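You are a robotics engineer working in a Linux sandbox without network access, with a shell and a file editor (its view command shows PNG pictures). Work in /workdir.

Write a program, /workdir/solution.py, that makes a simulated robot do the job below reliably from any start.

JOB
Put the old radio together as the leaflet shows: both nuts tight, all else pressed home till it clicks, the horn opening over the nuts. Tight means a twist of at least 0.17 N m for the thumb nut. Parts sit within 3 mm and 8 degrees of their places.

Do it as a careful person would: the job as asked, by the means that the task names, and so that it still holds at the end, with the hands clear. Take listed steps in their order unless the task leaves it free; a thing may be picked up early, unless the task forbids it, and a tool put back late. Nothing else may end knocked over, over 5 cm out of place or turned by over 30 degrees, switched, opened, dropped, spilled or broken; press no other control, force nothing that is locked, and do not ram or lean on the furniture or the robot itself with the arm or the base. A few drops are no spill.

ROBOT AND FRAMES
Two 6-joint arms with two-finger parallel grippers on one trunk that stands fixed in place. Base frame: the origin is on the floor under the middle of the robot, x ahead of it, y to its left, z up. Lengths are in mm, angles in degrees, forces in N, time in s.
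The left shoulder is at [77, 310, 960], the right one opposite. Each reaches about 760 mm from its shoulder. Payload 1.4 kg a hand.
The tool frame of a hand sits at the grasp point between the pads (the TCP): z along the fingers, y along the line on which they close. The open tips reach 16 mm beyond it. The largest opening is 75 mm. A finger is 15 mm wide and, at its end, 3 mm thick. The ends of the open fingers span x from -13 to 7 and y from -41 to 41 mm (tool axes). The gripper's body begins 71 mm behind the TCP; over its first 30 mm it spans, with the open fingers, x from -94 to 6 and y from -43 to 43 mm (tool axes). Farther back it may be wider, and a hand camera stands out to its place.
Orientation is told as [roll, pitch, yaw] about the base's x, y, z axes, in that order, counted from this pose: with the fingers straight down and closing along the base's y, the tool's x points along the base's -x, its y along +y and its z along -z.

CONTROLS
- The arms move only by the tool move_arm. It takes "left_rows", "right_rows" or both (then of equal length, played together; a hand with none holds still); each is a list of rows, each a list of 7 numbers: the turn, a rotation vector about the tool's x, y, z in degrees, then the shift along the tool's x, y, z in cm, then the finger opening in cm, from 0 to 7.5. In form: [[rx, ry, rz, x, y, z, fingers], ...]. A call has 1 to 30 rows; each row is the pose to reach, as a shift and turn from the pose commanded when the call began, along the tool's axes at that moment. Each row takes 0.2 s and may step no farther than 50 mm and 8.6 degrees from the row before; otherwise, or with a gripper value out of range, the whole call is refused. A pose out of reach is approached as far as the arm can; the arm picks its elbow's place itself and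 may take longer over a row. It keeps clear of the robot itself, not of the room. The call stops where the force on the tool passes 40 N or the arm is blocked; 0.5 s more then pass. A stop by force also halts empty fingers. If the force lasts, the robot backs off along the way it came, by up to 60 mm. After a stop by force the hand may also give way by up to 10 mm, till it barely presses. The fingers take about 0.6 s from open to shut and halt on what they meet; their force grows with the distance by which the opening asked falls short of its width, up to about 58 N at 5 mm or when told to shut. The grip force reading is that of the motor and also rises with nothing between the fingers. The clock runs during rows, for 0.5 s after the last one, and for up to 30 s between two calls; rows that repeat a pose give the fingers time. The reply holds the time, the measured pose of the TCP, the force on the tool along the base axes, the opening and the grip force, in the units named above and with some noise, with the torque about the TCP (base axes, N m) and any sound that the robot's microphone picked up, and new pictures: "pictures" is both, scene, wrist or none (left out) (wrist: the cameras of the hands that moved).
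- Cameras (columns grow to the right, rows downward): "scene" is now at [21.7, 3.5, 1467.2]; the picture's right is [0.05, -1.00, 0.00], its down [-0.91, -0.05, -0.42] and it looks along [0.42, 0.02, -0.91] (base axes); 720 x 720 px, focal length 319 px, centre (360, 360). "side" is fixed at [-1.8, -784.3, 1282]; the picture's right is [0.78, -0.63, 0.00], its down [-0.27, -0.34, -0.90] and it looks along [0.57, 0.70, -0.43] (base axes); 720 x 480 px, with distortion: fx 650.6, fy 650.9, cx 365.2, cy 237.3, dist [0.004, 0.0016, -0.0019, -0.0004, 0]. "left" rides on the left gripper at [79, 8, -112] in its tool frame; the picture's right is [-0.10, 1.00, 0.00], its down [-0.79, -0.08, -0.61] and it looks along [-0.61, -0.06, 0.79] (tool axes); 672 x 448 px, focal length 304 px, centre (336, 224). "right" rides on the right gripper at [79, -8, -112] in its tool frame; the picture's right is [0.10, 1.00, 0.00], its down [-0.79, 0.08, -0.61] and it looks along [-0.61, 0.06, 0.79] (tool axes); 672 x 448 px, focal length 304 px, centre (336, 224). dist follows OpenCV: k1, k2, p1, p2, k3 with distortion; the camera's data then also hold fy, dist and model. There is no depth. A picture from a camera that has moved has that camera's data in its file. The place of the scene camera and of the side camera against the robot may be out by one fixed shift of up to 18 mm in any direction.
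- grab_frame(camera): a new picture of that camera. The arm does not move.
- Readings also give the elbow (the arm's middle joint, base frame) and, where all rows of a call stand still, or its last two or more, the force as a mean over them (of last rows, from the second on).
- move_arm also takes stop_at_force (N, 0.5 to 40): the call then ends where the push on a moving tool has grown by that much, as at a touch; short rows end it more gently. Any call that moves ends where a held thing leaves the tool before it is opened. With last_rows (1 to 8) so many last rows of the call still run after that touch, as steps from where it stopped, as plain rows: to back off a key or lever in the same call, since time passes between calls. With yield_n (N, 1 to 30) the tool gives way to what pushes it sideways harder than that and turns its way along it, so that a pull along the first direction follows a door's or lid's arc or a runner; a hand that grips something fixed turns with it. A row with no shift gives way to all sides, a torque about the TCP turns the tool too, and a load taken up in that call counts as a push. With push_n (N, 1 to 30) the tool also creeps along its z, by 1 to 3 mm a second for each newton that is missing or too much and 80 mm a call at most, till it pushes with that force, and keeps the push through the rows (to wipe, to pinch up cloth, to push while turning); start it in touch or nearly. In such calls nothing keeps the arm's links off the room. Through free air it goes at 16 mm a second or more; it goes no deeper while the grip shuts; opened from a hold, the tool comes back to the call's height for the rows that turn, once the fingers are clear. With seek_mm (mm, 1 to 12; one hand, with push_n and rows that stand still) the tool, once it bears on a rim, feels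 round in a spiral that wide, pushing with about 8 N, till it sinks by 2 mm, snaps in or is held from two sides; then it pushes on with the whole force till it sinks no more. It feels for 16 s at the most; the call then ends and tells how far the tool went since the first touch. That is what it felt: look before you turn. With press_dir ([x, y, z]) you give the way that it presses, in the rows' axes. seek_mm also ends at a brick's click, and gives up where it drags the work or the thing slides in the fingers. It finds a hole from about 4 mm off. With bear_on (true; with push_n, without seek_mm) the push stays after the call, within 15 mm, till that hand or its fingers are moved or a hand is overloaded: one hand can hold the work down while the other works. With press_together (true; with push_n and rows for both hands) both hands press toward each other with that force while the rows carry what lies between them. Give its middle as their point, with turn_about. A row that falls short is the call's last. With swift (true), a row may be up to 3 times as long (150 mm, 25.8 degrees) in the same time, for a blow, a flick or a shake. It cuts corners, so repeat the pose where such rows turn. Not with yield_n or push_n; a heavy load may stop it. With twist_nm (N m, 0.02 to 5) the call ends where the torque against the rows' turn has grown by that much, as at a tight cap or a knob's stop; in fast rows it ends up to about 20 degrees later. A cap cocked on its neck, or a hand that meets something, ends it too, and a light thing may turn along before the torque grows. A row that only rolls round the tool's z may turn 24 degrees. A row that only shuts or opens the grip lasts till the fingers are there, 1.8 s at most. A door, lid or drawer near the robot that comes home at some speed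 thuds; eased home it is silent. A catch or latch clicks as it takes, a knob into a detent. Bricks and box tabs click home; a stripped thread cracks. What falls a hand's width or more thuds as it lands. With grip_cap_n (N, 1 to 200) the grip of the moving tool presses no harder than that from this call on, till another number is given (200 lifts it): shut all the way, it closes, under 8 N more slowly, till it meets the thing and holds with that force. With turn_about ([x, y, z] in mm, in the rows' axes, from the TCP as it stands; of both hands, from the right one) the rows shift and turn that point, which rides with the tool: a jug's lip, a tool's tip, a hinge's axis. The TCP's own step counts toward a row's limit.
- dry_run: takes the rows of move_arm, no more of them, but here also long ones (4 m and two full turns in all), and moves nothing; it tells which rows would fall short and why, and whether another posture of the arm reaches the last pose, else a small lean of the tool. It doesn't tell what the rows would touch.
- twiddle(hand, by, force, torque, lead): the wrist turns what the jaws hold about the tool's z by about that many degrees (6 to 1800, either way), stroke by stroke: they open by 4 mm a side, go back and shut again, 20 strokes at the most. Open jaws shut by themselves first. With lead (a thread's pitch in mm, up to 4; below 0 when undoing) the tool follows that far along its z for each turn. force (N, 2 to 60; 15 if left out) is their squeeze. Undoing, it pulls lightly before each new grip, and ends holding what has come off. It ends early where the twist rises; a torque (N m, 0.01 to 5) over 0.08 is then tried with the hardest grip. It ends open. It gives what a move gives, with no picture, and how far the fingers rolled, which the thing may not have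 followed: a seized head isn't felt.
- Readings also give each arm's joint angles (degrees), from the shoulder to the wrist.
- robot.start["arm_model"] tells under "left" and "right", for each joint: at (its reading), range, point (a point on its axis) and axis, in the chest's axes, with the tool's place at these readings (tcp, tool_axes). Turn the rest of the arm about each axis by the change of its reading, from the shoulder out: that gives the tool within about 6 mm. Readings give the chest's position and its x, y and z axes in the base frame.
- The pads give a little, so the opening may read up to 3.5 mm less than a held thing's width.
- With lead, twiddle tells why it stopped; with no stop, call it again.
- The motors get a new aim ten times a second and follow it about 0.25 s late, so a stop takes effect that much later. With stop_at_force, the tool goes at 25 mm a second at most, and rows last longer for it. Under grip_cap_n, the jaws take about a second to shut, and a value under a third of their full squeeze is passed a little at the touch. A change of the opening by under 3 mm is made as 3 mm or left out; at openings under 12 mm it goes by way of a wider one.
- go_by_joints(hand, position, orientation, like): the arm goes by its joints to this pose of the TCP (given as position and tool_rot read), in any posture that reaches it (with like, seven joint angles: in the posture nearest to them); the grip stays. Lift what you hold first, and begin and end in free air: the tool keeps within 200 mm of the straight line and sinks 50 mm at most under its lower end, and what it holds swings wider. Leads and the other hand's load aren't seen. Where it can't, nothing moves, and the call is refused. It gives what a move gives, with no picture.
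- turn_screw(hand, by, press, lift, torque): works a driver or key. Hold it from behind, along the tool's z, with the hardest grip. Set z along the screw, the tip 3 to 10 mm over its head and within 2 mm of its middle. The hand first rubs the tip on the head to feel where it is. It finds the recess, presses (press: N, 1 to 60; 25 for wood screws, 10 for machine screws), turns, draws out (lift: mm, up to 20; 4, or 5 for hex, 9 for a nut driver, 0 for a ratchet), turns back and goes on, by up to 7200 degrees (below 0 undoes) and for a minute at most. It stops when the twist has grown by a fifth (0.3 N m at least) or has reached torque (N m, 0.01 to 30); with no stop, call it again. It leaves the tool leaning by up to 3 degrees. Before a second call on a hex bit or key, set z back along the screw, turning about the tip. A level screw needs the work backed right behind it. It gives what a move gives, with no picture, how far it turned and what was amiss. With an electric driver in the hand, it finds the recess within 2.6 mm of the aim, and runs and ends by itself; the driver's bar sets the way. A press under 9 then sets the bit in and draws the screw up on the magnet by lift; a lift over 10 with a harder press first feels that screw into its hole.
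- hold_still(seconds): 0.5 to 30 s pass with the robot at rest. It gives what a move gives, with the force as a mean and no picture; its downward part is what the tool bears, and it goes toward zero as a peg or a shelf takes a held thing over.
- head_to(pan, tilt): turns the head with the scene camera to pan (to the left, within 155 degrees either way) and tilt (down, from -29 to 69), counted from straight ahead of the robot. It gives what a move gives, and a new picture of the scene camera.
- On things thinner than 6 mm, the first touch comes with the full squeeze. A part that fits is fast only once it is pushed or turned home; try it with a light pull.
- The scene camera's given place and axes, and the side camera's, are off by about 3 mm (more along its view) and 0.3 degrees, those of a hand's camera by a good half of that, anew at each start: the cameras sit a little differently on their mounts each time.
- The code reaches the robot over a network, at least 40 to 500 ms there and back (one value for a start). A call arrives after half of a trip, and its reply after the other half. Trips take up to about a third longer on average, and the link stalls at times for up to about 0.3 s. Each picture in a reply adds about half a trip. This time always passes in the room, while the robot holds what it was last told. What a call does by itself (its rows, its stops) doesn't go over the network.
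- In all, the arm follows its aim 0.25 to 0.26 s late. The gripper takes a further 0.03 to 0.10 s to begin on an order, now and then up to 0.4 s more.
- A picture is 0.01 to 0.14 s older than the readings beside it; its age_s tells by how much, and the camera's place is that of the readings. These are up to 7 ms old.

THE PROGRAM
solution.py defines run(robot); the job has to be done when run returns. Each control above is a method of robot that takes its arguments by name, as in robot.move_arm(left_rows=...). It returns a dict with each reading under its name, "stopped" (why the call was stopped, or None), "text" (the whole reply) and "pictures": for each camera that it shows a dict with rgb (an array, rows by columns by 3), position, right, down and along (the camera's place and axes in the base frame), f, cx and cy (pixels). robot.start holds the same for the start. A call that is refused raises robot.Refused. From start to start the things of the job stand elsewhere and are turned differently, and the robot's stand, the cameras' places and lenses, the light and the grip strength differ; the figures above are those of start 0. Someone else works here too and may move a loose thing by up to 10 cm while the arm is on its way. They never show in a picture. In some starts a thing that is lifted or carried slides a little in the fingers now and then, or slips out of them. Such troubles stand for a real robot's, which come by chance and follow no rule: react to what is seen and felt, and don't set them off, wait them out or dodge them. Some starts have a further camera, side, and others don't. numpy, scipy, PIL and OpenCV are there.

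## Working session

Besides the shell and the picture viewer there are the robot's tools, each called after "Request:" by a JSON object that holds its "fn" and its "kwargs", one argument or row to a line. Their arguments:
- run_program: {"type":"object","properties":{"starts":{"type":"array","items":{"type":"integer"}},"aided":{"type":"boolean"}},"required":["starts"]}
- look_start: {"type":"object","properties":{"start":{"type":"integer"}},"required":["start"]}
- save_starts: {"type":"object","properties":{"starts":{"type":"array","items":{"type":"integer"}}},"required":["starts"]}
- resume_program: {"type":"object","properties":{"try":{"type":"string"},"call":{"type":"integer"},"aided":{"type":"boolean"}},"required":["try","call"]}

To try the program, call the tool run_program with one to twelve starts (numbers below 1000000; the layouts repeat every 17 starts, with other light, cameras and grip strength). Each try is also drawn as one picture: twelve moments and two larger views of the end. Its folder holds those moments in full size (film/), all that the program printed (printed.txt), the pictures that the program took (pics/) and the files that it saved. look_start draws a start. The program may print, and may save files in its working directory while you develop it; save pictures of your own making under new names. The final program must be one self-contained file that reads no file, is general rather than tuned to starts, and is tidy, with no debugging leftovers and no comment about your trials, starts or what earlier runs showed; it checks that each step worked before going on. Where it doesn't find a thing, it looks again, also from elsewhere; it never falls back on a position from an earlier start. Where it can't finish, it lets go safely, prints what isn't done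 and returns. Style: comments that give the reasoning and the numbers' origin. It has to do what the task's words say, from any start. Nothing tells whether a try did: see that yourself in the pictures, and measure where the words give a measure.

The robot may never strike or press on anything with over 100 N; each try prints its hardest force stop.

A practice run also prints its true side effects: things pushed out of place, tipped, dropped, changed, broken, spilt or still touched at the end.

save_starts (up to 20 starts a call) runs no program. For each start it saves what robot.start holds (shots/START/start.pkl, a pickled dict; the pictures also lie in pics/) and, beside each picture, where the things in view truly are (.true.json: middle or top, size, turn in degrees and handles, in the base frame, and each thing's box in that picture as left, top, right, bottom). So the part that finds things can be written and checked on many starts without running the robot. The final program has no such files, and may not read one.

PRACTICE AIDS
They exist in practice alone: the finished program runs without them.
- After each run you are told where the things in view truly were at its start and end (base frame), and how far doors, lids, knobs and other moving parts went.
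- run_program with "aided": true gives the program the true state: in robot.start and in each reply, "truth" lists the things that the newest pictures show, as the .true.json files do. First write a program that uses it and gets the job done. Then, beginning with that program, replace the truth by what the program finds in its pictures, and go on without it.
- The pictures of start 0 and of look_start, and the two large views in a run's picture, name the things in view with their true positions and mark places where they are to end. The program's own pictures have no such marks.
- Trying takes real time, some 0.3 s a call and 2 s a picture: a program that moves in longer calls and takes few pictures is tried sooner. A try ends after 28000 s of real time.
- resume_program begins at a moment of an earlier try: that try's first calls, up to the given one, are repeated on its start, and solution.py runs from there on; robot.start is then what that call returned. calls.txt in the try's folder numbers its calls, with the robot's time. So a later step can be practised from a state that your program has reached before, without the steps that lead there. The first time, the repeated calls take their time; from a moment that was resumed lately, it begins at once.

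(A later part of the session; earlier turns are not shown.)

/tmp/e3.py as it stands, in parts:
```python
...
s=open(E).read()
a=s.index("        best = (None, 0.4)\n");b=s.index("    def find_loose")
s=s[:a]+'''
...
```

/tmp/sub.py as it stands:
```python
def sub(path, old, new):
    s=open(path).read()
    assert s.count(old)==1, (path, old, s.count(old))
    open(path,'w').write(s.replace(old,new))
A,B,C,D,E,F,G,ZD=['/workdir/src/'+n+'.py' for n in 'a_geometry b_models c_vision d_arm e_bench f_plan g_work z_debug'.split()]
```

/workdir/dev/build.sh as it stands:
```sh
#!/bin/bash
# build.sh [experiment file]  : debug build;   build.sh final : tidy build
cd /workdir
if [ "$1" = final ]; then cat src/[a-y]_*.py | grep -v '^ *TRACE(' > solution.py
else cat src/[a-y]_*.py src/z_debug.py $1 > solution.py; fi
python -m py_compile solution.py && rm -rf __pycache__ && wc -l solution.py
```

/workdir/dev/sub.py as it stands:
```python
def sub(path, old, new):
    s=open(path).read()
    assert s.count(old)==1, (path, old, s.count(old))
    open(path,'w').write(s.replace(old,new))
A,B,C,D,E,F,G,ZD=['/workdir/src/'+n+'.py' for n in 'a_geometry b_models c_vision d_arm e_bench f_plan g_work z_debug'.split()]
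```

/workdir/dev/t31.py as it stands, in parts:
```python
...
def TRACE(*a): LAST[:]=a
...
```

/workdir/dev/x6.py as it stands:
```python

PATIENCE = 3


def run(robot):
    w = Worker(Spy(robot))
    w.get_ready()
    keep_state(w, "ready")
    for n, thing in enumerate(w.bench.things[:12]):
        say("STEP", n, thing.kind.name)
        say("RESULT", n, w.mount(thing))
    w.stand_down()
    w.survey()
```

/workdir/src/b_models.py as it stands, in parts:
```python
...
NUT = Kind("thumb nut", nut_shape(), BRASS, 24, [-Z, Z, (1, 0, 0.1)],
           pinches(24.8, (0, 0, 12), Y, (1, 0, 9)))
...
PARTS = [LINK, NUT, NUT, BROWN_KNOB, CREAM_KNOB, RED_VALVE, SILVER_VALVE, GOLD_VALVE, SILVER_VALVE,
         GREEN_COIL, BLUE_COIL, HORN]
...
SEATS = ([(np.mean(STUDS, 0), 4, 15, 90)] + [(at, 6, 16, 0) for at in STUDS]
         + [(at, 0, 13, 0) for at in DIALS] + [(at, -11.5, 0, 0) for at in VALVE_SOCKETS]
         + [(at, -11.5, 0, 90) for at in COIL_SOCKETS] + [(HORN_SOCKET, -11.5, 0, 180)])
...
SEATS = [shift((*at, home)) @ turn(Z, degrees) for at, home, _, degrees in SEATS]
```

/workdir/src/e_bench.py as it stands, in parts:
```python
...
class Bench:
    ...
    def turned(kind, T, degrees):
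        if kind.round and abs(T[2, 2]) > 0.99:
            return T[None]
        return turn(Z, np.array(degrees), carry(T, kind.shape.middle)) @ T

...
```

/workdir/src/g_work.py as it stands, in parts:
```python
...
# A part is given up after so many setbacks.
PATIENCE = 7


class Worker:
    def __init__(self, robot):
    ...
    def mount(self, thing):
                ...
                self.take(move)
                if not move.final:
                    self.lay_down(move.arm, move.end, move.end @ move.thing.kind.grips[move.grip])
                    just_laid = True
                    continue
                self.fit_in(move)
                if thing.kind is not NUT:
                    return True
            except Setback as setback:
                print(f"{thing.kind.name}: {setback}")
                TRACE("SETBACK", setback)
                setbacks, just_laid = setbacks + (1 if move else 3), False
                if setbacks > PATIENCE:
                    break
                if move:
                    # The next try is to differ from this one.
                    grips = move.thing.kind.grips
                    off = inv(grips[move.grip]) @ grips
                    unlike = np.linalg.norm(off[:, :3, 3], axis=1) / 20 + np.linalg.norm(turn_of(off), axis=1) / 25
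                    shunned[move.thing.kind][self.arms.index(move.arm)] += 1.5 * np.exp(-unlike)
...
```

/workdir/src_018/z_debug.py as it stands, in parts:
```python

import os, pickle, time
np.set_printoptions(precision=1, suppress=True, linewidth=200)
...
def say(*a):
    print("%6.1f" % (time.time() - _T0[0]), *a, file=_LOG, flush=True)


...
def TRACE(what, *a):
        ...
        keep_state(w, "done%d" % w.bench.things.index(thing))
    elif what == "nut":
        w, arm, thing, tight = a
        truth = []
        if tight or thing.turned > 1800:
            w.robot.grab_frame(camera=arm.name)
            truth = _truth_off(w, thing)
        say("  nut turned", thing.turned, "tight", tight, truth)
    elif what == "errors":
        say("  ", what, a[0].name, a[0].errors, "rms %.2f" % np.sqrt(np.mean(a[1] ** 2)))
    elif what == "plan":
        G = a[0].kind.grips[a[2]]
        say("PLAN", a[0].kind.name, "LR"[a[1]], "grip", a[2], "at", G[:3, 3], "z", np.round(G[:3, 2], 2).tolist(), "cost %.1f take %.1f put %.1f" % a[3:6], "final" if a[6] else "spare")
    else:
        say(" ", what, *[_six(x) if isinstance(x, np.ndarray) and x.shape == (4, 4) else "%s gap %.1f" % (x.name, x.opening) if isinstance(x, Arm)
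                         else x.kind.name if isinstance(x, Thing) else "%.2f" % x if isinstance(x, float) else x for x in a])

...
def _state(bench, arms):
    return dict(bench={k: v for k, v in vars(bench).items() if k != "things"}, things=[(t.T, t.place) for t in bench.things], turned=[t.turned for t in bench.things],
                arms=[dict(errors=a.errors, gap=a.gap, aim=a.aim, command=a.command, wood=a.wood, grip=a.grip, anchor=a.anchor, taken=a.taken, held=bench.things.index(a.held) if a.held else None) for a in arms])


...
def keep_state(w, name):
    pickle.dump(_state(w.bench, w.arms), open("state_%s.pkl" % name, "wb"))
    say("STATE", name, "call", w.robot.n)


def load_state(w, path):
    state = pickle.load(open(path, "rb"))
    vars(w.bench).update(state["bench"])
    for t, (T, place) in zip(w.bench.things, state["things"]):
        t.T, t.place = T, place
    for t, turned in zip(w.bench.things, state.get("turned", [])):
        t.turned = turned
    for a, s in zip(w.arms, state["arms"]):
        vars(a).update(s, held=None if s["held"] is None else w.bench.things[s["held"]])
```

```bash
cd /workdir; python - <<'EOF'
exec(open('/workdir/dev/sub.py').read())
sub(ZD, 'for k, v in vars(bench).items() if k != "things"}', 'for k, v in vars(bench).items() if k not in ("things", "before")}')
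sub(ZD, '''    vars(w.bench).update(state["bench"])
''', '''    vars(w.bench).update(state["bench"])
    w.bench.before = state.get("before")
''')
sub(ZD, 'pickle.dump(_state(w.bench, w.arms), open("state_%s.pkl" % name, "wb"))', 'pickle.dump(dict(_state(w.bench, w.arms), before=w.bench.before.astype(np.uint8)), open("state_%s.pkl" % name, "wb"))')
EOF
cat dev/mock.py; cat dev/t31.py; cat dev/t9.py
```

```text
"""crude kinematic stand-in for the robot, to catch slips of the pen: mock.py NN"""
import os,sys,glob,pickle,shutil,time,runpy
os.environ['OMP_NUM_THREADS']='1';os.environ['OPENBLAS_NUM_THREADS']='1'
exec(open('/workdir/dev/lib.py').read())
RGB=np.array([(200,160,110),(205,160,55),(45,42,42),(120,122,125),(190,60,60),(60,125,85),(60,100,170),(120,85,68),(225,215,185),(240,240,240),(70,68,70),(215,178,124)],float)
class Mock:
    class Refused(Exception): pass
    def __init__(s,n):
        d,p,truth=[a for a in scenes() if a[0][-2:]==n][0]
        s.cab,s.T=truth_poses(truth);s.rng=np.random.default_rng(1)
        class R: start={h+k:v for h in('left','right') for k,v in(('_tool_rot',[0,0,0]),('_position',[300,0,1000]))}
        s.arms={h:Arm(R,h) for h in('left','right')};s.q={h:a.parked*[.5,1,1,1,1,1] for h,a in s.arms.items()}
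        for a in s.arms.values(): a.errors[:6]=s.rng.normal(0,1.5,6);a.errors[9:12]=s.rng.normal(0,1,3)
        s.gap={h:75. for h in s.arms};s.held={};s.head=View(p).T;s.t=0;s.cmd={};s.turned={};s.start=s.reply()
    def reply(s,stopped=None,text=''):
        r=dict(stopped=stopped,text=text,t=s.t,pictures={})
        for h,a in s.arms.items():
            T=a.tool(s.q[h],np.zeros(15))
            r.update({h+'_position':T[:3,3].round(1).tolist(),h+'_tool_rot':Rotation.from_matrix((T@FINGERS_DOWN)[:3,:3]).as_euler('xyz',degrees=True).round(1).tolist(),h+'_finger_gap':s.gap[h],h+'_ft_force':[0,0,0],h+'_wrist_torque':[0,0,.4*(h in s.held and s.turned.get(s.held[h][0],0)>500)],h+'_grasp_force':0})
        return r
    def render(s,T,G,f,w,h):
        v=View(dict(rgb=np.zeros((h,w,3),np.uint8),f=f*2,cx=w,cy=h),T);px=np.stack(np.meshgrid(np.arange(2*w),np.arange(2*h)),-1)
        P=v.on_level(px,740);on=(P[...,0]>s.cab[0,3]-245)&(P[...,0]<950)&(np.abs(P[...,1]-s.cab[1,3])<600)
        im=np.where(on[...,None],RGB[0],(130,128,125)).astype(np.uint8);A=[]
        for sh,t in [(CABINET,s.cab)]+[(k.shape,t) for k,t in zip(KINDS,s.T)]:
            face=((carry(inv(t),v.eye)-sh.points)*sh.normals).sum(1)>0;uv,d=v.project(carry(t,sh.points[face]));ok=(d>30)&(uv>0).all(1)&(uv<(2*w,2*h)).all(1)
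            A.append(np.c_[uv,d,np.full(len(d),sh.fine),RGB[sh.colours[face]]*(.85+.15*(sh.normals[face]@t[2,:3]))[:,None]][ok])
        A=np.vstack(A);A=A[np.argsort(-A[:,2])]
        for u,vv,d,fi,r,g,b in A.tolist(): cv2.circle(im,(int(u*8),int(vv*8)),int(8*.66*fi*2*f/d),(r,g,b),-1,8,3)
        im=cv2.resize(im,(w,h),interpolation=cv2.INTER_AREA)
        return dict(rgb=im,f=f,cx=w/2,cy=h/2,position=G[:3,3],right=G[:3,0],down=G[:3,1],along=G[:3,2])
    def grab_frame(s,camera):
        if camera=='scene': p=s.render(s.head,s.head,319,720,720)
        else: a=s.arms[camera];p=s.render(a.camera(s.q[camera]),a.camera(s.q[camera],np.zeros(15)),304,672,448)
        return dict(pictures={camera:p},text='taken',stopped=None)
    def head_to(s,pan,tilt): return dict(s.reply(),pictures=s.grab_frame('scene')['pictures'])
    def hold_still(s,seconds): return s.reply()
    def move_arm(s,left_rows=None,right_rows=None,swift=False,**kw):
        h='left' if left_rows else 'right';rows=np.array(left_rows or right_rows);a=s.arms[h];assert len(rows)<=30 and (rows[:,6]<=7.5).all() and (rows[:,6]>=0).all()
        M=np.concatenate([pose()[None],shift(rows[:,3:6]*10)@turn(rows[:,:3])]);k=3 if swift else 1
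        assert np.linalg.norm(np.diff(M[:,:3,3],axis=0),axis=1).max()<=50*k and np.linalg.norm(turn_of(inv(M[:-1])@M[1:]),axis=1).max()<=8.6*k
        z=np.zeros(15);C=a.tool(s.cmd.get(h,s.q[h]),z);s.t+=.2*len(rows)+.8;heard=None
        for m,row in zip(M[1:],rows):
            before=a.tool(s.q[h]);s.cmd[h]=a.joints(C@m,z);s.q[h]=np.clip(s.q[h],s.cmd[h]-JOINT_PLAY,s.cmd[h]+JOINT_PLAY);g=row[6]*10;tool=a.tool(s.q[h])
            if h in s.held:
                i,G,w=s.held[h];was=before@G;now=tool@G
                n=min(range(12),key=lambda n:np.linalg.norm((carry(s.cab,SEATS[n][:3,3])-was[:3,3])[:2])+99*(PARTS[n] is not PARTS[i]));seat=s.cab@SEATS[n]
                if g<w and np.linalg.norm((seat-was)[:2,3])<4 and was[2,3]<seat[2,3]+DEPTHS[n]+1:
                    floor=seat[2,3]
                    if PARTS[i] is NUT:
                        d=-turn_of(now@inv(was))[2];s.turned[i]=s.turned.get(i,0)+d
                        floor+=max(0,7-s.turned[i]/100)
                        if s.turned[i]>700: now=turn(Z,2.5,now[:3,3])@now
                    if now[2,3]<floor:
                        if now[2,3]<floor-14 and i not in s.turned and i>2: heard='snap';s.turned[i]=1
                        tool=pose(levelled(now)[:3,:3],np.r_[seat[:2,3],floor])@inv(G);s.q[h]=a.joints(tool)
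                s.T[i]=tool@G
                if os.environ.get('V') and i==0: print(s.T[i][:3,2:].T.ravel(),now[:3,2:].T.ravel(),(a.tool(s.q[h])@G)[:3,2],s.q[h])
                if g>w: del s.held[h];s.T[i]=was
                else: g=w-1
            elif g<s.gap[h]-3:
                for i,k in enumerate(PARTS):
                    P=carry(inv(tool)@s.T[i],k.shape.points);P=P[(P[:,2]<16)&(P[:,2]>-20)&(P[:,0]<7)&(P[:,0]>-1-.85*(16-P[:,2]))&(np.abs(P[:,1])<s.gap[h]/2+1)]
                    if len(P)>5 and np.ptp(P[:,1])>g:
                        w=np.ptp(P[:,1]);s.held[h]=(i,shift(-(P[:,1].max()+P[:,1].min())/2*Y)@inv(tool)@s.T[i],w);g=w-1;break
            s.gap[h]=g
        r=s.reply()
        if heard: r['heard']=heard
        return r
d='/tmp/mock'+sys.argv[1]+('_start'+sys.argv[2] if sys.argv[2:] else '');shutil.rmtree(d,ignore_errors=True);os.makedirs(d);m=Mock(sys.argv[1]);os.chdir(d)
open('s.py','w').write(open('/workdir/solution.py').read().replace('if found > 0.7:','if found > 0.45:'));runpy.run_path('s.py')['run'](m)
print('done',m.t)
import os;os.environ['OMP_NUM_THREADS']='1';os.environ['OPENBLAS_NUM_THREADS']='1'
exec(open('/workdir/dev/lib.py').read());exec(open('/workdir/dev/replay.py').read());from par import pmap
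LAST=[]
def TRACE(*a): LAST[:]=a
B=pickle.load(open('dev/benches.pkl','rb'));TR={d:t for d,p,t in scenes()}
def tilt(T): return angle(T[:3,2],-Z)*(1 if T[2,0]<0 else -1)
def one(j):
    d,n,k,where,yaw=j
    b=Bench();b.cabinet,b.table,b.wall,b.rim,Ts=B[d]
    for i,(th,T) in enumerate(zip(b.things,Ts)):
        th.T=T
        if i<n: th.T=None;th.place=SEATS[i]
    arms=[Arm(_R,'left'),Arm(_R,'right')]
    for a in arms: a.errors[8]=b.table-740
    P=Planner(b,arms);th=b.things[n];th.T=None;rng=np.random.default_rng(n)
    for _ in range(500):
        at=carry(b.cabinet,(rng.uniform(-60,60),rng.uniform(-150,150),0)) if where else b.cabinet[:3,3]+(rng.uniform(-190,0),rng.uniform(-350,350),-64)
        T=shift(at)@turn(Z,yaw)@th.kind.rests[k]
        if b.clearance(carry(T,th.kind.shape.sparse[th.kind.shape.sparse[:,2]>-99])[carry(T,th.kind.shape.sparse)[:,2]>at[2]+7],0,table_grace=99)>6 and b.level(at)<at[2]+1 and b.inland(at)>30: break
    else: return
    th.T=T;th.lost=at;s='%s %-11s rest %d %s'%(d[-2:],th.kind.name,k,'panel' if where else 'table')
    for _ in range(6):
        t0=time.time();m=None
        for o in P.hindrances(th): m=m or P.next_move(o,0,th)
        m=m or P.next_move(th,0);dt=time.time()-t0
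        if m is None:
            s+=' NONE take %.1f'%(P.on_table(th,th.T).costs.min());break
        G=m.thing.kind.grips[m.grip]
        s+=' [%s%s %+.0f>%+.0f z%.1f c%.0f(%.1f,%.1f) %.0fs]'%('' if m.thing is th else m.thing.kind.name+' ',m.arm.name[0].upper(),tilt(m.start@G),tilt(m.end@G),m.end[2,2],*LAST[4:7],dt)
        m.thing.T=m.end
        if m.final: break
    print(s,flush=True)
D=list(B);rng=np.random.default_rng(0)
ONLY=[int(x) for x in os.environ.get('ONLY','0 1 3 4 9 11').split()]
pmap(one,[(D[rng.integers(len(D))],n,k,w,rng.uniform(0,360)) for n in ONLY for k in range(PARTS[n].usual,len(PARTS[n].rests)) for w in (0,0,1)])
import os;os.environ['OMP_NUM_THREADS']='1';os.environ['OPENBLAS_NUM_THREADS']='1'
exec(open('/workdir/dev/lib.py').read());exec(open('/workdir/dev/replay.py').read());from par import pmap
LAST=[]
def TRACE(*a): LAST[:]=a
print({k.name:len(k.grips) for k in PARTS})
B=pickle.load(open('dev/benches.pkl','rb'));TR={d:t for d,p,t in scenes()}
def tilt(T): return angle(T[:3,2],-Z)*(1 if T[2,0]<0 else -1)
ONLY=[int(x) for x in os.environ.get('ONLY','').split()]
def one(d):
    b=Bench();b.cabinet,b.table,b.wall,b.rim,Ts=B[d]
    cab,TT=truth_poses(TR[d]);off=b.cabinet@inv(cab)
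    for th,T,T2 in zip(b.things,Ts,TT): th.T=T if th.kind not in (HOLDER,) else off@T2
    arms=[Arm(_R,'left'),Arm(_R,'right')]
    for a in arms: a.errors[8]=b.table-740
    P=Planner(b,arms);s=d[-8:]+' cab %s\n'%b.cabinet[:2,3]
    for n,(th,seat) in enumerate(zip(b.things,SEATS)):
        if not ONLY or n in ONLY:
          s+='  %-12s'%th.kind.name
          for k in range(5):
            t0=time.time();m=None
            for o in P.hindrances(th): m=m or P.next_move(o,0,th)
            m=m or P.next_move(th,0);dt=time.time()-t0
            if m is None:
                s+=' NONE take %.1f fit %.1f'%(P.on_table(th,th.T).costs.min(),P.at_seat(th,b.cabinet@seat).costs.min());break
            G=m.thing.kind.grips[m.grip]
            s+=' [%s%s w%.0f %+.0f>%+.0f c%.1f(%.1f,%.1f)%s %.0fs]'%('' if m.thing is th else m.thing.kind.name+' ',m.arm.name[0].upper(),m.thing.kind.widths[m.grip],tilt(m.start@G),tilt(m.end@G),*LAST[4:7],' STAND' if not m.final and m.end[2,2]>.9 and m.thing.kind.shape.high[2]>50 else '',dt)
            m.thing.T=m.end
            if m.final: break
          s+='\n'
        th.T=None;th.place=seat
    print(s,end='',flush=True)
pmap(one,[d for d in B if len(sys.argv)==1 or d[-2:] in sys.argv[1:]])
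```

```bash
cd /workdir; dev/build.sh dev/x6.py; (time timeout 560 python dev/mock.py 09) > /tmp/mock09.out 2>&1 & (time ONLY="0 1 3 5 9 10 11" timeout 560 python dev/t9.py 00 02 09 11) > /tmp/t9.out 2>&1; wait; tail -20 /tmp/mock09.out; cat /tmp/t9.out; grep -E "STEP|RESULT|SETBACK|PLAN" /tmp/mock09/log.txt
```

```text
2610 solution.py
Traceback (most recent call last):
  File "/workdir/dev/mock.py", line 70, in <module>
    d='/tmp/mock'+sys.argv[1]+('_start'+sys.argv[2] if sys.argv[2:] else '');shutil.rmtree(d,ignore_errors=True);os.makedirs(d);m=Mock(sys.argv[1]);os.chdir(d)
                                                                                                                                  ~~~~^^^^^^^^^^^^^
  File "/workdir/dev/mock.py", line 9, in __init__
    d,p,truth=[a for a in scenes() if a[0][-2:]==n][0]
              ~~~~~~~~~~~~~~~~~~~~~~~~~~~~~~~~~~~~~^^^
IndexError: list index out of range

real	0m5.234s
user	0m4.684s
sys	0m0.327s
{'link': 31, 'thumb nut': 36, 'brown knob': 16, 'cream knob': 22, 'red valve': 87, 'silver valve': 87, 'gold valve': 87, 'green coil': 304, 'blue coil': 304, 'horn': 742}

real	0m4.987s
user	0m4.655s
sys	0m0.243sgrep: /tmp/mock09/log.txt: No such file or directory
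```

```bash
cd /workdir; cat dev/lib.py; python - <<'EOF'
import pickle
B=pickle.load(open('dev/benches.pkl','rb'));print(list(B))
EOF
```

```text
import sys,glob,pickle,time,os
sys.path.insert(0,'/workdir/dev')
def TRACE(*a): pass
for _f in sorted(glob.glob('/workdir/src/[a-y]_*.py')): exec(compile(open(_f).read(),_f,'exec'))
np.set_printoptions(precision=2,suppress=True,linewidth=170)
def loadlog(d):
    L=pickle.load(open(d+'/log.pkl','rb'))
    for e in L:
        for c,p in e['pics'].items(): p['path']=d+'/'+p['file']
    return L
def withrgb(p): return dict(p,rgb=cv2.imread(p['path'])[:,:,::-1].copy())
def tile(ims,cols,out='/workdir/v/a.png'):
    H=max(i.shape[0] for i in ims);W=max(i.shape[1] for i in ims)
    ims=[cv2.copyMakeBorder(np.ascontiguousarray(i),0,H-i.shape[0],0,W-i.shape[1],0) for i in ims]
    while len(ims)%cols: ims.append(ims[0]*0)
    cv2.imwrite(out,np.vstack([np.hstack(ims[i:i+cols]) for i in range(0,len(ims),cols)])[:,:,::-1])
def overlay(view,items,pad=12,size=(400,300),flip=False,rgb=None):
    im=np.clip(view.rgb,0,255).astype(np.uint8) if rgb is None else rgb
    im=im.copy();im[view.free==0]=im[view.free==0]*.75+(0,0,30)
    U=[view.project(carry(T,s.edges(carry(inv(T),view.eye))[0]))[0] for s,T in items];uv=np.vstack(U)
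    lo=np.clip(uv.min(0)-pad,0,np.array(im.shape[1::-1])-20).astype(int);hi=np.maximum(uv.max(0)+pad,lo+20).astype(int);im=im[lo[1]:hi[1],lo[0]:hi[0]]
    k=min(size[0]/im.shape[1],size[1]/im.shape[0]);im=cv2.resize(im,None,fx=k,fy=k,interpolation=cv2.INTER_CUBIC)
    for a in np.round((uv-lo+.5)*k-.5).astype(int):
        if 0<=a[0]<im.shape[1] and 0<=a[1]<im.shape[0]: im[a[1]:a[1]+1+(k>3),a[0]:a[0]+1+(k>3)]=(0,255,255)
    return im[::-1,::-1] if flip else im
def scenes():
    for d in sorted(glob.glob('/workdir/runs/00[467]_*')):
        L=loadlog(d)
        if len(L)>3: yield d,withrgb(L[3]['pics']['scene']),L[0]['truth']
KINDS=PARTS+[HOLDER]
def truth_poses(truth):
    """cabinet pose and the part poses (in the order of KINDS) from a full truth list"""
    c=truth[0];cab=shift(np.array(c['centre'])+[0,0,25])@turn(Z,c['yaw']+90);out=[]
    assert len(truth)==14
    for k,t in zip(KINDS,truth[1:]):
        n=t['name'];y=t['yaw'];tilt=t['tilt']
        R={'brass link':turn(Z,y),'radio valve':turn(Z,y+90)@turn(X,-tilt),'tuning coil':turn(Z,y)@turn(Y,tilt),'speaker horn':turn(Z,y-90)@turn(Y,tilt),'coil holder':turn(Z,y+90)}.get(n,pose())
        out.append(shift(t['centre'])@R@shift(-k.shape.middle))
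    return cab,out
['/workdir/runs/004_start10', '/workdir/runs/004_start15', '/workdir/runs/006_start17', '/workdir/runs/006_start18', '/workdir/runs/006_start19', '/workdir/runs/006_start20', '/workdir/runs/006_start21', '/workdir/runs/006_start22', '/workdir/runs/006_start23', '/workdir/runs/006_start24', '/workdir/runs/007_start25', '/workdir/runs/007_start26', '/workdir/runs/007_start28', '/workdir/runs/007_start29', '/workdir/runs/007_start31', '/workdir/runs/007_start33']
```

```bash
cd /workdir; (time timeout 570 python dev/mock.py 26) > /tmp/mock26.out 2>&1 & (time ONLY="0 1 3 5 9 10 11" timeout 560 python dev/t9.py 17 19 26 28) > /tmp/t9.out 2>&1; wait; tail -20 /tmp/mock26.out; cat /tmp/t9.out; grep -E "STEP|RESULT|SETBACK|PLAN" /tmp/mock26/log.txt
```

```text
  File "s.py", line 2052, in locate
    if self.inspect(thing):
       ~~~~~~~~~~~~^^^^^^^
  File "s.py", line 2014, in inspect
    self.bench.find_loose(view, arm, other, False)
    ~~~~~~~~~~~~~~~~~~~~~^^^^^^^^^^^^^^^^^^^^^^^^^
  File "s.py", line 1431, in find_loose
    fits = [settled(thing.T, (0.3, 0.3, 6, 6, 6, 0.3))]
            ~~~~~~~^^^^^^^^^^^^^^^^^^^^^^^^^^^^^^^^^^^
  File "s.py", line 1415, in settled
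    odds *= self.odds(thing, T) * np.interp(shown, (0.3, 0.6), (0, 1))
            ~~~~~~~~~^^^^^^^^^^
  File "s.py", line 1451, in odds
    odds, seat = 1.0, self.cabinet @ SEATS[self.things.index(thing)]
                                     ~~~~~^^^^^^^^^^^^^^^^^^^^^^^^^^
IndexError: list index out of range

real	4m53.180s
user	4m21.819s
sys	0m12.483s
{'link': 31, 'thumb nut': 36, 'brown knob': 16, 'cream knob': 22, 'red valve': 87, 'silver valve': 87, 'gold valve': 87, 'green coil': 304, 'blue coil': 304, 'horn': 742}
_start19 cab [531.01  32.88]
  link         [L w16 +20>+20 c2.9(1.3,1.6) 1s]
  thumb nut    [L w25 +30>+30 c9.4(1.8,7.5) 1s]
  brown knob   [R w25 +40>+40 c4.3(1.8,2.4) 0s]
  red valve    [L w33 +40>+40 c1.5(0.5,1.0) 1s]
  green coil   [L w32 +1>+1 c20.1(3.0,4.2) 4s] [R w51 +31>-67 c6.2(4.0,2.3) 0s]
  blue coil    [R w51 -21>-21 c23.0(2.7,2.4) 2s] [R w51 -31>+60 c11.9(2.3,9.6) 2s]
  horn         [R w22 -12>+81 c5.1(2.0,3.1) 0s]
_start26 cab [526.69 -14.07]
  link         [R w16 +40>+40 c3.6(2.1,1.5) 0s]
  thumb nut    [R w25 +20>+20 c4.7(1.4,3.3) 0s]
  brown knob   [L w25 +20>+20 c2.6(1.0,1.6) 0s]
  red valve    [L w33 +5>+5 c11.3(1.2,1.4) 2s] [L w33 -35>+50 c2.8(1.3,1.4) 0s]
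  green coil   [L w51 -31>+62 c6.1(2.9,3.2) 0s]
  blue coil    [L w14 +19>+19 c27.4(5.7,4.6) 2s] [L w51 -31>+62 c11.1(2.9,8.2) 2s]
  horn         [R w22 +40>+40 c3.5(1.4,2.1) 0s]
_start17 cab [591.05 -35.87]
  link         [R w16 +20>+20 c2.3(1.2,1.1) 1s]
  thumb nut    [R w25 +20>+20 c5.3(1.5,3.8) 0s]
  brown knob   [R w25 +30>+30 c3.3(1.3,2.0) 0s]
  red valve    [L w33 +5>+5 c12.6(1.3,1.2) 1s] [L w33 -35>+50 c2.7(1.0,1.7) 0s]
  green coil   [L w14 +29>+29 c22.6(6.5,5.4) 2s] [L w51 -31>+60 c4.4(2.0,2.3) 0s]
  blue coil    [L w51 -31>+60 c12.3(2.8,9.5) 2s]
  horn         [R w19 -90>-70 c25.7(5.6,2.2) STAND 20s] [R w26 +64>+64 c9.7(6.1,3.6) 20s]
_start28 cab [580.83  63.31]
  link         [R w16 +20>+20 c3.6(1.5,2.0) 0s]
  thumb nut    [L w25 +40>+40 c7.0(2.4,4.6) 0s]
  brown knob   [R w25 +40>+40 c4.6(1.8,2.8) 0s]
  red valve    [L w33 +35>-50 c5.5(2.2,3.4) 0s]
  green coil   [L w14 +31>-60 c12.4(6.4,6.1) 2s]
  blue coil    [L w51 -31>+62 c11.1(2.8,8.3) 2s]
  horn         [R w14 +79>-50 c23.3(4.1,1.2) STAND 19s] [L w26 +77>+77 c12.0(5.4,6.6) 12s]

real	0m59.809s
user	1m4.943s
sys	0m8.178s
  44.8 STEP 0 link
  49.2 PLAN link R grip 22 at [-0.   4.3 20.7] z [0.0, -0.64, -0.77] cost 3.5 take 2.0 put 1.5 final
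  56.3 RESULT 0 True
  56.3 STEP 1 thumb nut
  61.1 PLAN thumb nut R grip 16 at [-2.1  0.  20.8] z [0.34, -0.0, -0.94] cost 4.6 take 1.3 put 3.3 final
  78.1   SETBACK it does not take to its thread
  85.3 PLAN thumb nut R grip 17 at [-0.6  0.  21. ] z [0.17, -0.0, -0.98] cost 6.9 take 2.2 put 3.8 final
 100.1   SETBACK it does not take to its thread
 106.0 PLAN thumb nut L grip 14 at [-5.   0.  19.5] z [0.64, -0.0, -0.77] cost 7.0 take 2.4 put 4.6 final
 121.9   SETBACK it does not take to its thread
 129.0 PLAN thumb nut L grip 14 at [-5.   0.  19.5] z [0.64, -0.0, -0.77] cost 10.0 take 3.9 put 4.6 final
 145.8   SETBACK it does not take to its thread
 145.8 RESULT 1 False
 145.8 STEP 2 thumb nut
 153.4 PLAN thumb nut R grip 16 at [-2.1  0.  20.8] z [0.34, -0.0, -0.94] cost 5.0 take 1.2 put 3.8 final
 170.8   SETBACK it does not take to its thread
 176.9 PLAN thumb nut R grip 16 at [-2.1  0.  20.8] z [0.34, -0.0, -0.94] cost 8.2 take 2.9 put 3.8 final
 192.7   SETBACK it does not take to its thread
 198.7 PLAN thumb nut R grip 19 at [ 2.5 -0.  20.7] z [-0.17, 0.0, -0.98] cost 10.3 take 2.1 put 7.5 final
 215.0   SETBACK it does not take to its thread
 221.3 PLAN thumb nut R grip 16 at [-2.1  0.  20.8] z [0.34, -0.0, -0.94] cost 11.9 take 4.8 put 3.8 final
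 238.0   SETBACK it does not take to its thread
 238.0 RESULT 2 False
 238.0 STEP 3 brown knob
 245.4 PLAN brown knob L grip 8 at [-1.2  0.  23.1] z [0.34, -0.0, -0.94] cost 2.5 take 0.9 put 1.6 final
 253.9 RESULT 3 True
 253.9 STEP 4 cream knob
 258.2 PLAN cream knob R grip 11 at [-1.2  0.  23.1] z [0.34, -0.0, -0.94] cost 2.4 take 0.9 put 1.5 final
 264.1   SETBACK it did not click
 269.3 PLAN cream knob L grip 10 at [-2.8  0.  22.8] z [0.5, -0.0, -0.87] cost 3.9 take 2.1 put 1.9 final
 277.1 RESULT 4 True
 277.1 STEP 5 red valve
```

```bash
cd /workdir; python - <<'EOF'
exec(open('/workdir/dev/sub.py').read())
sub(E, '''        odds, seat = 1.0, self.cabinet @ SEATS[self.things.index(thing)]
        if np.linalg.norm((T - seat)[:3, 3]) < 10 and T[2, 2] > 0.97:
            return odds
''', '''        odds, seats = 1.0, [self.cabinet @ seat for kind, seat in zip(PARTS, SEATS) if kind is thing.kind]
        if T[2, 2] > 0.97 and any(np.linalg.norm((T - seat)[:3, 3]) < 10 for seat in seats):
            return odds
''')
sub(G, '''            except Setback as setback:
                print(f"{thing.kind.name}: {setback}")
                TRACE("SETBACK", setback)
''', '''            except TROUBLES as setback:
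                print(f"{thing.kind.name}: {setback}")
                TRACE("SETBACK", setback)
''')
sub(G, '''            except Setback as setback:
                print(f"drawing back: {setback}")
''', '''            except TROUBLES as setback:
                print(f"drawing back: {setback}")
                TRACE("SETBACK", setback)
''')
sub(G, '''PATIENCE = 7
''', '''PATIENCE = 7
# A picture that shows nothing of use may leave a fit without data, which is a setback as well.
TROUBLES = (Setback, ValueError, IndexError, cv2.error)
''')
sub(ZD, '''    elif what == "errors":''', '''    elif what == "SETBACK" and not isinstance(a[0], Setback):
        say("SETBACK CRASH", "".join(traceback.format_exception(a[0])))
    elif what == "errors":''')
sub(ZD, 'import os, pickle, time', 'import os, pickle, time, traceback')
EOF
sed -i 's/np.linalg.norm((carry(s.cab,SEATS\[n\]\[:3,3\])-was\[:3,3\])\[:2\])/np.linalg.norm((carry(s.cab,SEATS[n][:3,3])-was[:3,3])[:2])/' dev/mock.py
python - <<'EOF'
p='/workdir/dev/mock.py';s=open(p).read()
s=s.replace("                    if now[2,3]<floor:\n","                    if now[2,3]<floor or PARTS[i] is NUT and s.turned[i]>40:\n").replace(".4*(h in s.held",".6*(h in s.held")
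open(p,'w').write(s)
EOF
dev/build.sh dev/x6.py; (time timeout 900 python dev/mock.py 26) > /tmp/mock26.out 2>&1 &
(time timeout 900 python dev/mock.py 17) > /tmp/mock17.out 2>&1 & sleep 570; tail -n 12 /tmp/mock26.out /tmp/mock17.out;  grep -hE -A0 "STEP|RESULT|SETBACK" /tmp/mock26/log.txt /tmp/mock17/log.txt
```

```text
2615 solution.py
==> /tmp/mock26.out <==
brown knob: no hand can take it as it lies
brown knob: no hand can take it as it lies
blue coil: it is not where it was
blue coil: it is not where it was
horn: it did not click
horn: it is not where it was
done 831.6000000000003

real	4m46.167s
user	4m24.908s
sys	0m10.326s

==> /tmp/mock17.out <==
done 914.8000000000012

real	5m39.540s
user	5m6.993s
sys	0m23.762s
  26.1 STEP 0 link
--
  38.3 RESULT 0 True
  38.3 STEP 1 thumb nut
--
  50.7 RESULT 1 True
  50.7 STEP 2 thumb nut
--
  65.0 RESULT 2 True
  65.0 STEP 3 brown knob
--
  75.2   SETBACK no hand can take it as it lies
--
  85.5   SETBACK no hand can take it as it lies
  85.5 RESULT 3 False
  85.5 STEP 4 cream knob
--
  98.8 RESULT 4 True
  98.8 STEP 5 red valve
--
 119.2 RESULT 5 True
 119.2 STEP 6 silver valve
--
 140.0 RESULT 6 True
 140.0 STEP 7 gold valve
--
 151.0 RESULT 7 True
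 151.0 STEP 8 silver valve
--
 165.4 RESULT 8 True
 165.4 STEP 9 green coil
--
 180.0 RESULT 9 True
 180.0 STEP 10 blue coil
--
 198.3   SETBACK it is not where it was
--
 207.5   SETBACK it is not where it was
--
 222.1 RESULT 10 True
 222.1 STEP 11 horn
--
 242.1   SETBACK it did not click
--
 253.6   SETBACK it is not where it was
--
 275.0 RESULT 11 True
--
  31.3 STEP 0 link
--
  47.4 RESULT 0 True
  47.4 STEP 1 thumb nut
--
  62.7 RESULT 1 True
  62.7 STEP 2 thumb nut
--
  76.7 RESULT 2 True
  76.7 STEP 3 brown knob
--
  91.3 RESULT 3 True
  91.3 STEP 4 cream knob
--
 105.4 RESULT 4 True
 105.4 STEP 5 red valve
--
 129.2 RESULT 5 True
 129.2 STEP 6 silver valve
--
 145.1 RESULT 6 True
 145.1 STEP 7 gold valve
--
 166.1 RESULT 7 True
 166.1 STEP 8 silver valve
--
 185.1 RESULT 8 True
 185.1 STEP 9 green coil
--
 208.0 RESULT 9 True
 208.0 STEP 10 blue coil
--
 224.9 RESULT 10 True
 224.9 STEP 11 horn
--
 327.0 RESULT 11 True
```

Request:
{"fn": "run_program", "kwargs": {
  "starts": [34,35,36,37],
  "aided": true
}}

```text
start 34: the program ran to its end; ended at 1662 s after 699 calls; force stops 0; side effects: none; picture: runs/019_start34/film.png
truly, at the start (base frame, mm): radio cabinet middle [585.0, -40.0, 779.0], turned -90.0 degrees; brass link middle [391.0, -93.0, 749.0], turned -123.0 degrees; thumb nut middle [465.0, -296.0, 748.0], turned -105.0 degrees; thumb nut middle [455.0, -129.0, 748.0], turned 172.0 degrees; radio knob middle [400.0, -244.0, 751.0], turned 43.0 degrees; radio knob middle [491.0, -396.0, 751.0], turned 81.0 degrees; radio valve middle [426.0, 37.0, 757.0], turned 109.0 degrees; radio valve middle [632.0, 289.0, 757.0], turned -32.0 degrees; radio valve middle [557.0, 378.0, 757.0], turned 47.0 degrees; radio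 valve middle [466.0, 395.0, 757.0], turned 8.0 degrees; tuning coil middle [643.0, 210.0, 748.0], turned 50.0 degrees; tuning coil middle [432.0, 139.0, 748.0], turned -152.0 degrees; speaker horn middle [619.0, -394.0, 789.0], turned 13.0 degrees; coil holder middle [470.0, 245.0, 750.0], turned -90.0 degrees
truly, at the end (base frame, mm): radio cabinet middle [585.0, -40.0, 779.0], turned -90.0 degrees; brass link middle [543.0, -158.0, 817.0], turned -90.0 degrees; thumb nut middle [543.0, -186.0, 819.0], turned -13.0 degrees; thumb nut middle [543.0, -128.0, 819.0], turned -121.0 degrees; radio knob middle [543.0, -5.0, 816.0], turned 118.0 degrees; radio knob middle [543.0, -70.0, 816.0], turned 125.0 degrees; radio valve middle [627.0, 94.0, 836.0], turned 123.0 degrees; radio valve middle [626.0, 35.0, 836.0], turned 173.0 degrees; radio valve middle [627.0, -25.0, 836.0], turned 179.0 degrees; radio valve middle [627.0, -85.0, 835.0], turned -179.0 degrees; tuning coil middle [543.0, 100.0, 831.0], turned 90.0 degrees; tuning coil middle [543.0, 52.0, 831.0], turned 92.0 degrees; speaker horn middle [631.0, -162.0, 893.0], turned -89.0 degrees

start 35: the program ran to its end; ended at 1808 s after 805 calls; force stops 0; side effects: none; picture: runs/019_start35/film.png
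truly, at the start (base frame, mm): radio cabinet middle [535.0, -40.0, 779.0], turned -90.0 degrees; brass link middle [376.0, -220.0, 749.0], turned 138.0 degrees; thumb nut middle [429.0, -310.0, 748.0], turned 24.0 degrees; thumb nut middle [374.0, -372.0, 748.0], turned -30.0 degrees; radio knob middle [439.0, -378.0, 751.0], turned -9.0 degrees; radio knob middle [534.0, -460.0, 751.0], turned 21.0 degrees; radio valve middle [549.0, 323.0, 756.0], turned -124.0 degrees; radio valve middle [609.0, 372.0, 756.0], turned -42.0 degrees; radio valve middle [545.0, 163.0, 757.0], turned -115.0 degrees; radio valve middle [329.0, 203.0, 757.0], turned -101.0 degrees; tuning coil middle [380.0, 21.0, 748.0], turned -112.0 degrees; tuning coil middle [509.0, 214.0, 758.0], turned -113.0 degrees; speaker horn middle [564.0, -332.0, 841.0], turned -118.0 degrees; coil holder middle [430.0, 240.0, 750.0], turned -80.0 degrees
truly, at the end (base frame, mm): radio cabinet middle [534.0, -40.0, 779.0], turned -90.0 degrees; brass link middle [492.0, -157.0, 817.0], turned 89.0 degrees; thumb nut middle [491.0, -185.0, 819.0], turned 66.0 degrees; thumb nut middle [492.0, -127.0, 819.0], turned -10.0 degrees; radio knob middle [492.0, -4.0, 816.0], turned 9.0 degrees; radio knob middle [492.0, -69.0, 816.0], turned 95.0 degrees; radio valve middle [577.0, 95.0, 836.0], turned 123.0 degrees; radio valve middle [575.0, -85.0, 836.0], turned 174.0 degrees; radio valve middle [576.0, -25.0, 836.0], turned -101.0 degrees; radio valve middle [577.0, 36.0, 836.0], turned -160.0 degrees; tuning coil middle [493.0, 101.0, 831.0], turned 89.0 degrees; tuning coil middle [493.0, 53.0, 831.0], turned -90.0 degrees; speaker horn middle [571.0, -282.0, 841.0], turned -119.0 degrees
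horn: it did not click
horn: it did not click
horn: its plug is not to be seen
horn: its plug is not to be seen

start 36: the program ran to its end; ended at 1871 s after 851 calls; force stops 1, the hardest at 40 N; side effects: none; picture: runs/019_start36/film.png
truly, at the start (base frame, mm): radio cabinet middle [533.0, 34.0, 779.0], turned 88.0 degrees; brass link middle [384.0, -111.0, 749.0], turned 39.0 degrees; thumb nut middle [364.0, -177.0, 748.0], turned 101.0 degrees; thumb nut middle [439.0, -265.0, 748.0], turned 51.0 degrees; radio knob middle [376.0, 38.0, 751.0], turned -134.0 degrees; radio knob middle [388.0, -280.0, 751.0], turned -3.0 degrees; radio valve middle [608.0, 280.0, 783.0], turned -76.0 degrees; radio valve middle [515.0, 278.0, 757.0], turned -178.0 degrees; radio valve middle [372.0, 204.0, 757.0], turned 175.0 degrees; radio valve middle [555.0, 408.0, 757.0], turned -122.0 degrees; tuning coil middle [358.0, 345.0, 748.0], turned -98.0 degrees; tuning coil middle [394.0, 123.0, 748.0], turned -24.0 degrees; speaker horn middle [583.0, -358.0, 789.0], turned 175.0 degrees; coil holder middle [420.0, 295.0, 750.0], turned -90.0 degrees
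truly, at the end (base frame, mm): radio cabinet middle [533.0, 35.0, 779.0], turned 88.0 degrees; brass link middle [579.0, 152.0, 817.0], turned 88.0 degrees; thumb nut middle [579.0, 180.0, 819.0], turned 151.0 degrees; thumb nut middle [577.0, 122.0, 819.0], turned 68.0 degrees; radio knob middle [574.0, -1.0, 816.0], turned 164.0 degrees; radio knob middle [576.0, 64.0, 816.0], turned 95.0 degrees; radio valve middle [487.0, -98.0, 836.0], turned -75.0 degrees; radio valve middle [488.0, -38.0, 836.0], turned 103.0 degrees; radio valve middle [490.0, 21.0, 836.0], turned 103.0 degrees; radio valve middle [492.0, 81.0, 836.0], turned 117.0 degrees; tuning coil middle [571.0, -106.0, 831.0], turned -92.0 degrees; tuning coil middle [572.0, -58.0, 831.0], turned -92.0 degrees; speaker horn middle [491.0, 159.0, 893.0], turned 88.0 degrees; coil holder middle [420.0, 295.0, 750.0], turned -90.0 degrees
thumb nut: the hand was stopped over the seat
green coil: it did not find its hole

start 37: the program ran to its end; ended at 2351 s after 946 calls; force stops 0; side effects: none; picture: runs/019_start37/film.png
truly, at the start (base frame, mm): radio cabinet middle [536.0, -20.0, 779.0], turned -90.0 degrees; brass link middle [448.0, -253.0, 749.0], turned 37.0 degrees; thumb nut middle [381.0, -201.0, 748.0], turned -16.0 degrees; thumb nut middle [452.0, -355.0, 748.0], turned 131.0 degrees; radio knob middle [371.0, -67.0, 751.0], turned -130.0 degrees; radio knob middle [379.0, -287.0, 751.0], turned -81.0 degrees; radio valve middle [570.0, 262.0, 757.0], turned 27.0 degrees; radio valve middle [515.0, 448.0, 757.0], turned 11.0 degrees; radio valve middle [395.0, 144.0, 757.0], turned 96.0 degrees; radio valve middle [316.0, 277.0, 757.0], turned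 48.0 degrees; tuning coil middle [492.0, 365.0, 748.0], turned 143.0 degrees; tuning coil middle [489.0, 262.0, 748.0], turned 139.0 degrees; speaker horn middle [555.0, -338.0, 841.0], turned -97.0 degrees; coil holder middle [420.0, 295.0, 750.0], turned -90.0 degrees
truly, at the end (base frame, mm): radio cabinet middle [533.0, -19.0, 779.0], turned -91.0 degrees; brass link middle [489.0, -135.0, 817.0], turned 89.0 degrees; thumb nut middle [489.0, -106.0, 819.0], turned 20.0 degrees; thumb nut middle [488.0, -164.0, 819.0], turned 76.0 degrees; radio knob middle [492.0, 17.0, 816.0], turned -119.0 degrees; radio knob middle [490.0, -48.0, 816.0], turned -167.0 degrees; radio valve middle [578.0, 115.0, 836.0], turned 89.0 degrees; radio valve middle [573.0, -66.0, 836.0], turned 148.0 degrees; radio valve middle [575.0, -6.0, 836.0], turned -92.0 degrees; radio valve middle [577.0, 55.0, 836.0], turned -139.0 degrees; tuning coil middle [495.0, 122.0, 831.0], turned 88.0 degrees; tuning coil middle [493.0, 74.0, 831.0], turned 88.0 degrees; speaker horn middle [548.0, -251.0, 841.0], turned -113.0 degrees; coil holder middle [419.0, 292.0, 750.0], turned -93.0 degrees
thumb nut: the fingers did not close on it as they should
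silver valve: it did not click
horn: it did not click
horn: its plug is not to be seen
horn: it did not click
horn: its plug is not to be seen
```

```bash
cd /workdir; for s in 34 35 36 37; do echo "== $s"; grep -E "STEP|SETBACK|PLAN|STOPPED" runs/019_start$s/log.txt | cut -c1-150 | awk '/STEP/{printf "\n%s %s %s", $1,$4,$5; next} /PLAN/{printf " [%s %s]", ($0 ~ / L grip/ ? "L":"R"), $NF; next} {printf "\n      %s", $0}'; echo; done
```

```text
== 34

112.7 link  [R final]
165.2 thumb nut [R final]
       392.8   call 128 STOPPED stopped in row 10 (right hand): the torque grew by the amount asked; the commanded pose is now the measured one
       529.4   call 162 STOPPED stopped in row 3 (right hand): the torque grew by the amount asked; the commanded pose is now the measured one
       542.5   call 168 STOPPED stopped in row 3 (right hand): the torque grew by the amount asked; the commanded pose is now the measured one
564.4 thumb nut [R final]
       952.8   call 283 STOPPED stopped in row 4 (right hand): the torque grew by the amount asked; the commanded pose is now the measured one
991.0 brown knob [R final]
1074.5 cream knob [R final]
1150.4 red valve [L spare] [L final]
1282.2 silver valve [L spare] [L final]
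1401.0 gold valve [L spare] [R final]
1541.3 silver valve [L spare] [R final]
1689.3 green coil [L spare] [L final]
1786.0 blue coil [L final]
1872.2 horn  [R spare] [R spare] [R final]
== 35

113.3 link  [R final]
171.8 thumb nut [R final]
       527.9   call 157 STOPPED stopped in row 3 (right hand): the torque grew by the amount asked; the commanded pose is now the measured one
       541.4   call 163 STOPPED stopped in row 3 (right hand): the torque grew by the amount asked; the commanded pose is now the measured one
563.9 thumb nut [R final]
       998.3   call 304 STOPPED stopped in row 6 (right hand): the torque grew by the amount asked; the commanded pose is now the measured one
      1012.2   call 310 STOPPED stopped in row 3 (right hand): the torque grew by the amount asked; the commanded pose is now the measured one
1036.9 brown knob [R final]
1189.5 cream knob [R final]
1263.9 red valve [L spare] [L final]
1362.5 silver valve [L final]
1428.9 gold valve [L spare] [L spare] [L final]
1574.5 silver valve [L spare] [L final]
1686.3 green coil [L final]
1768.0 blue coil [L final]
1840.6 horn  [R final]
      2025.6   call 684 STOPPED stopped in row 5 (right hand): the arm was blocked; the commanded pose is now the measured one
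      2035.4   SETBACK it did not click [R final]
      2146.9   SETBACK it did not click [R final]
      2222.9   SETBACK its plug is not to be seen [R final]
      2312.4   SETBACK its plug is not to be seen
== 36

116.3 link  [L final]
178.4 thumb nut [R final]
       218.9   call 71 STOPPED stopped in row 7 (right hand): the force on the tool passed its limit at 40 N (the readings are from after the stop); the com
       218.9   SETBACK the hand was stopped over the seat [L final]
       693.3   call 221 STOPPED stopped in row 9 (left hand): the torque grew by the amount asked; the commanded pose is now the measured one
       708.1   call 227 STOPPED stopped in row 3 (left hand): the torque grew by the amount asked; the commanded pose is now the measured one
738.2 thumb nut [L final]
      1282.6   call 421 STOPPED stopped in row 4 (left hand): the torque grew by the amount asked; the commanded pose is now the measured one
      1292.3   call 427 STOPPED stopped in row 3 (left hand): the torque grew by the amount asked; the commanded pose is now the measured one
1316.8 brown knob [R final]
1381.5 cream knob [R final]
1453.7 red valve [L final]
1535.0 silver valve [L spare] [L final]
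1634.6 gold valve [L spare] [L final]
1733.3 silver valve [L spare] [L final]
1826.2 green coil [L spare] [R final]
      1993.4   SETBACK it did not find its hole [R final]
2079.4 blue coil [R spare] [R final]
2216.5 horn  [R final]
== 37

119.6 link  [R final]
187.0 thumb nut [R final]
       219.4   SETBACK the fingers did not close on it as they should [R final]
       829.8   call 252 STOPPED stopped in row 5 (left hand): the torque grew by the amount asked; the commanded pose is now the measured one
       841.8   call 258 STOPPED stopped in row 3 (left hand): the torque grew by the amount asked; the commanded pose is now the measured one
863.8 thumb nut [R final]
      1126.2   call 352 STOPPED stopped in row 15 (right hand): the torque grew by the amount asked; the commanded pose is now the measured one
      1324.6   call 406 STOPPED stopped in row 20 (right hand): the torque grew by the amount asked; the commanded pose is now the measured one
      1341.2   call 416 STOPPED stopped in row 3 (right hand): the torque grew by the amount asked; the commanded pose is now the measured one
      1369.4   call 433 STOPPED stopped in row 3 (right hand): the torque grew by the amount asked; the commanded pose is now the measured one
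1393.6 brown knob [L final]
1476.8 cream knob [R final]
1550.7 red valve [L final]
1626.2 silver valve [L final]
1722.5 gold valve [R final]
1905.3 silver valve [L spare] [R final]
      2068.1   SETBACK it did not click [R final]
2172.7 green coil [L final]
2248.8 blue coil [L spare] [L final]
2442.7 horn  [R final]
      2546.6   call 831 STOPPED stopped in row 5 (right hand): the arm was blocked; the commanded pose is now the measured one
      2564.5   call 835 STOPPED stopped in row 5 (right hand): the held thing left the tool; the commanded pose is now the measured one
      2564.5   SETBACK it did not click [R final]
      2695.8   SETBACK its plug is not to be seen [R final]
      2860.0   call 909 STOPPED stopped in row 4 (right hand): the arm was blocked; the commanded pose is now the measured one
      2875.0   SETBACK it did not click [R final]
      2957.1   SETBACK its plug is not to be seen
```

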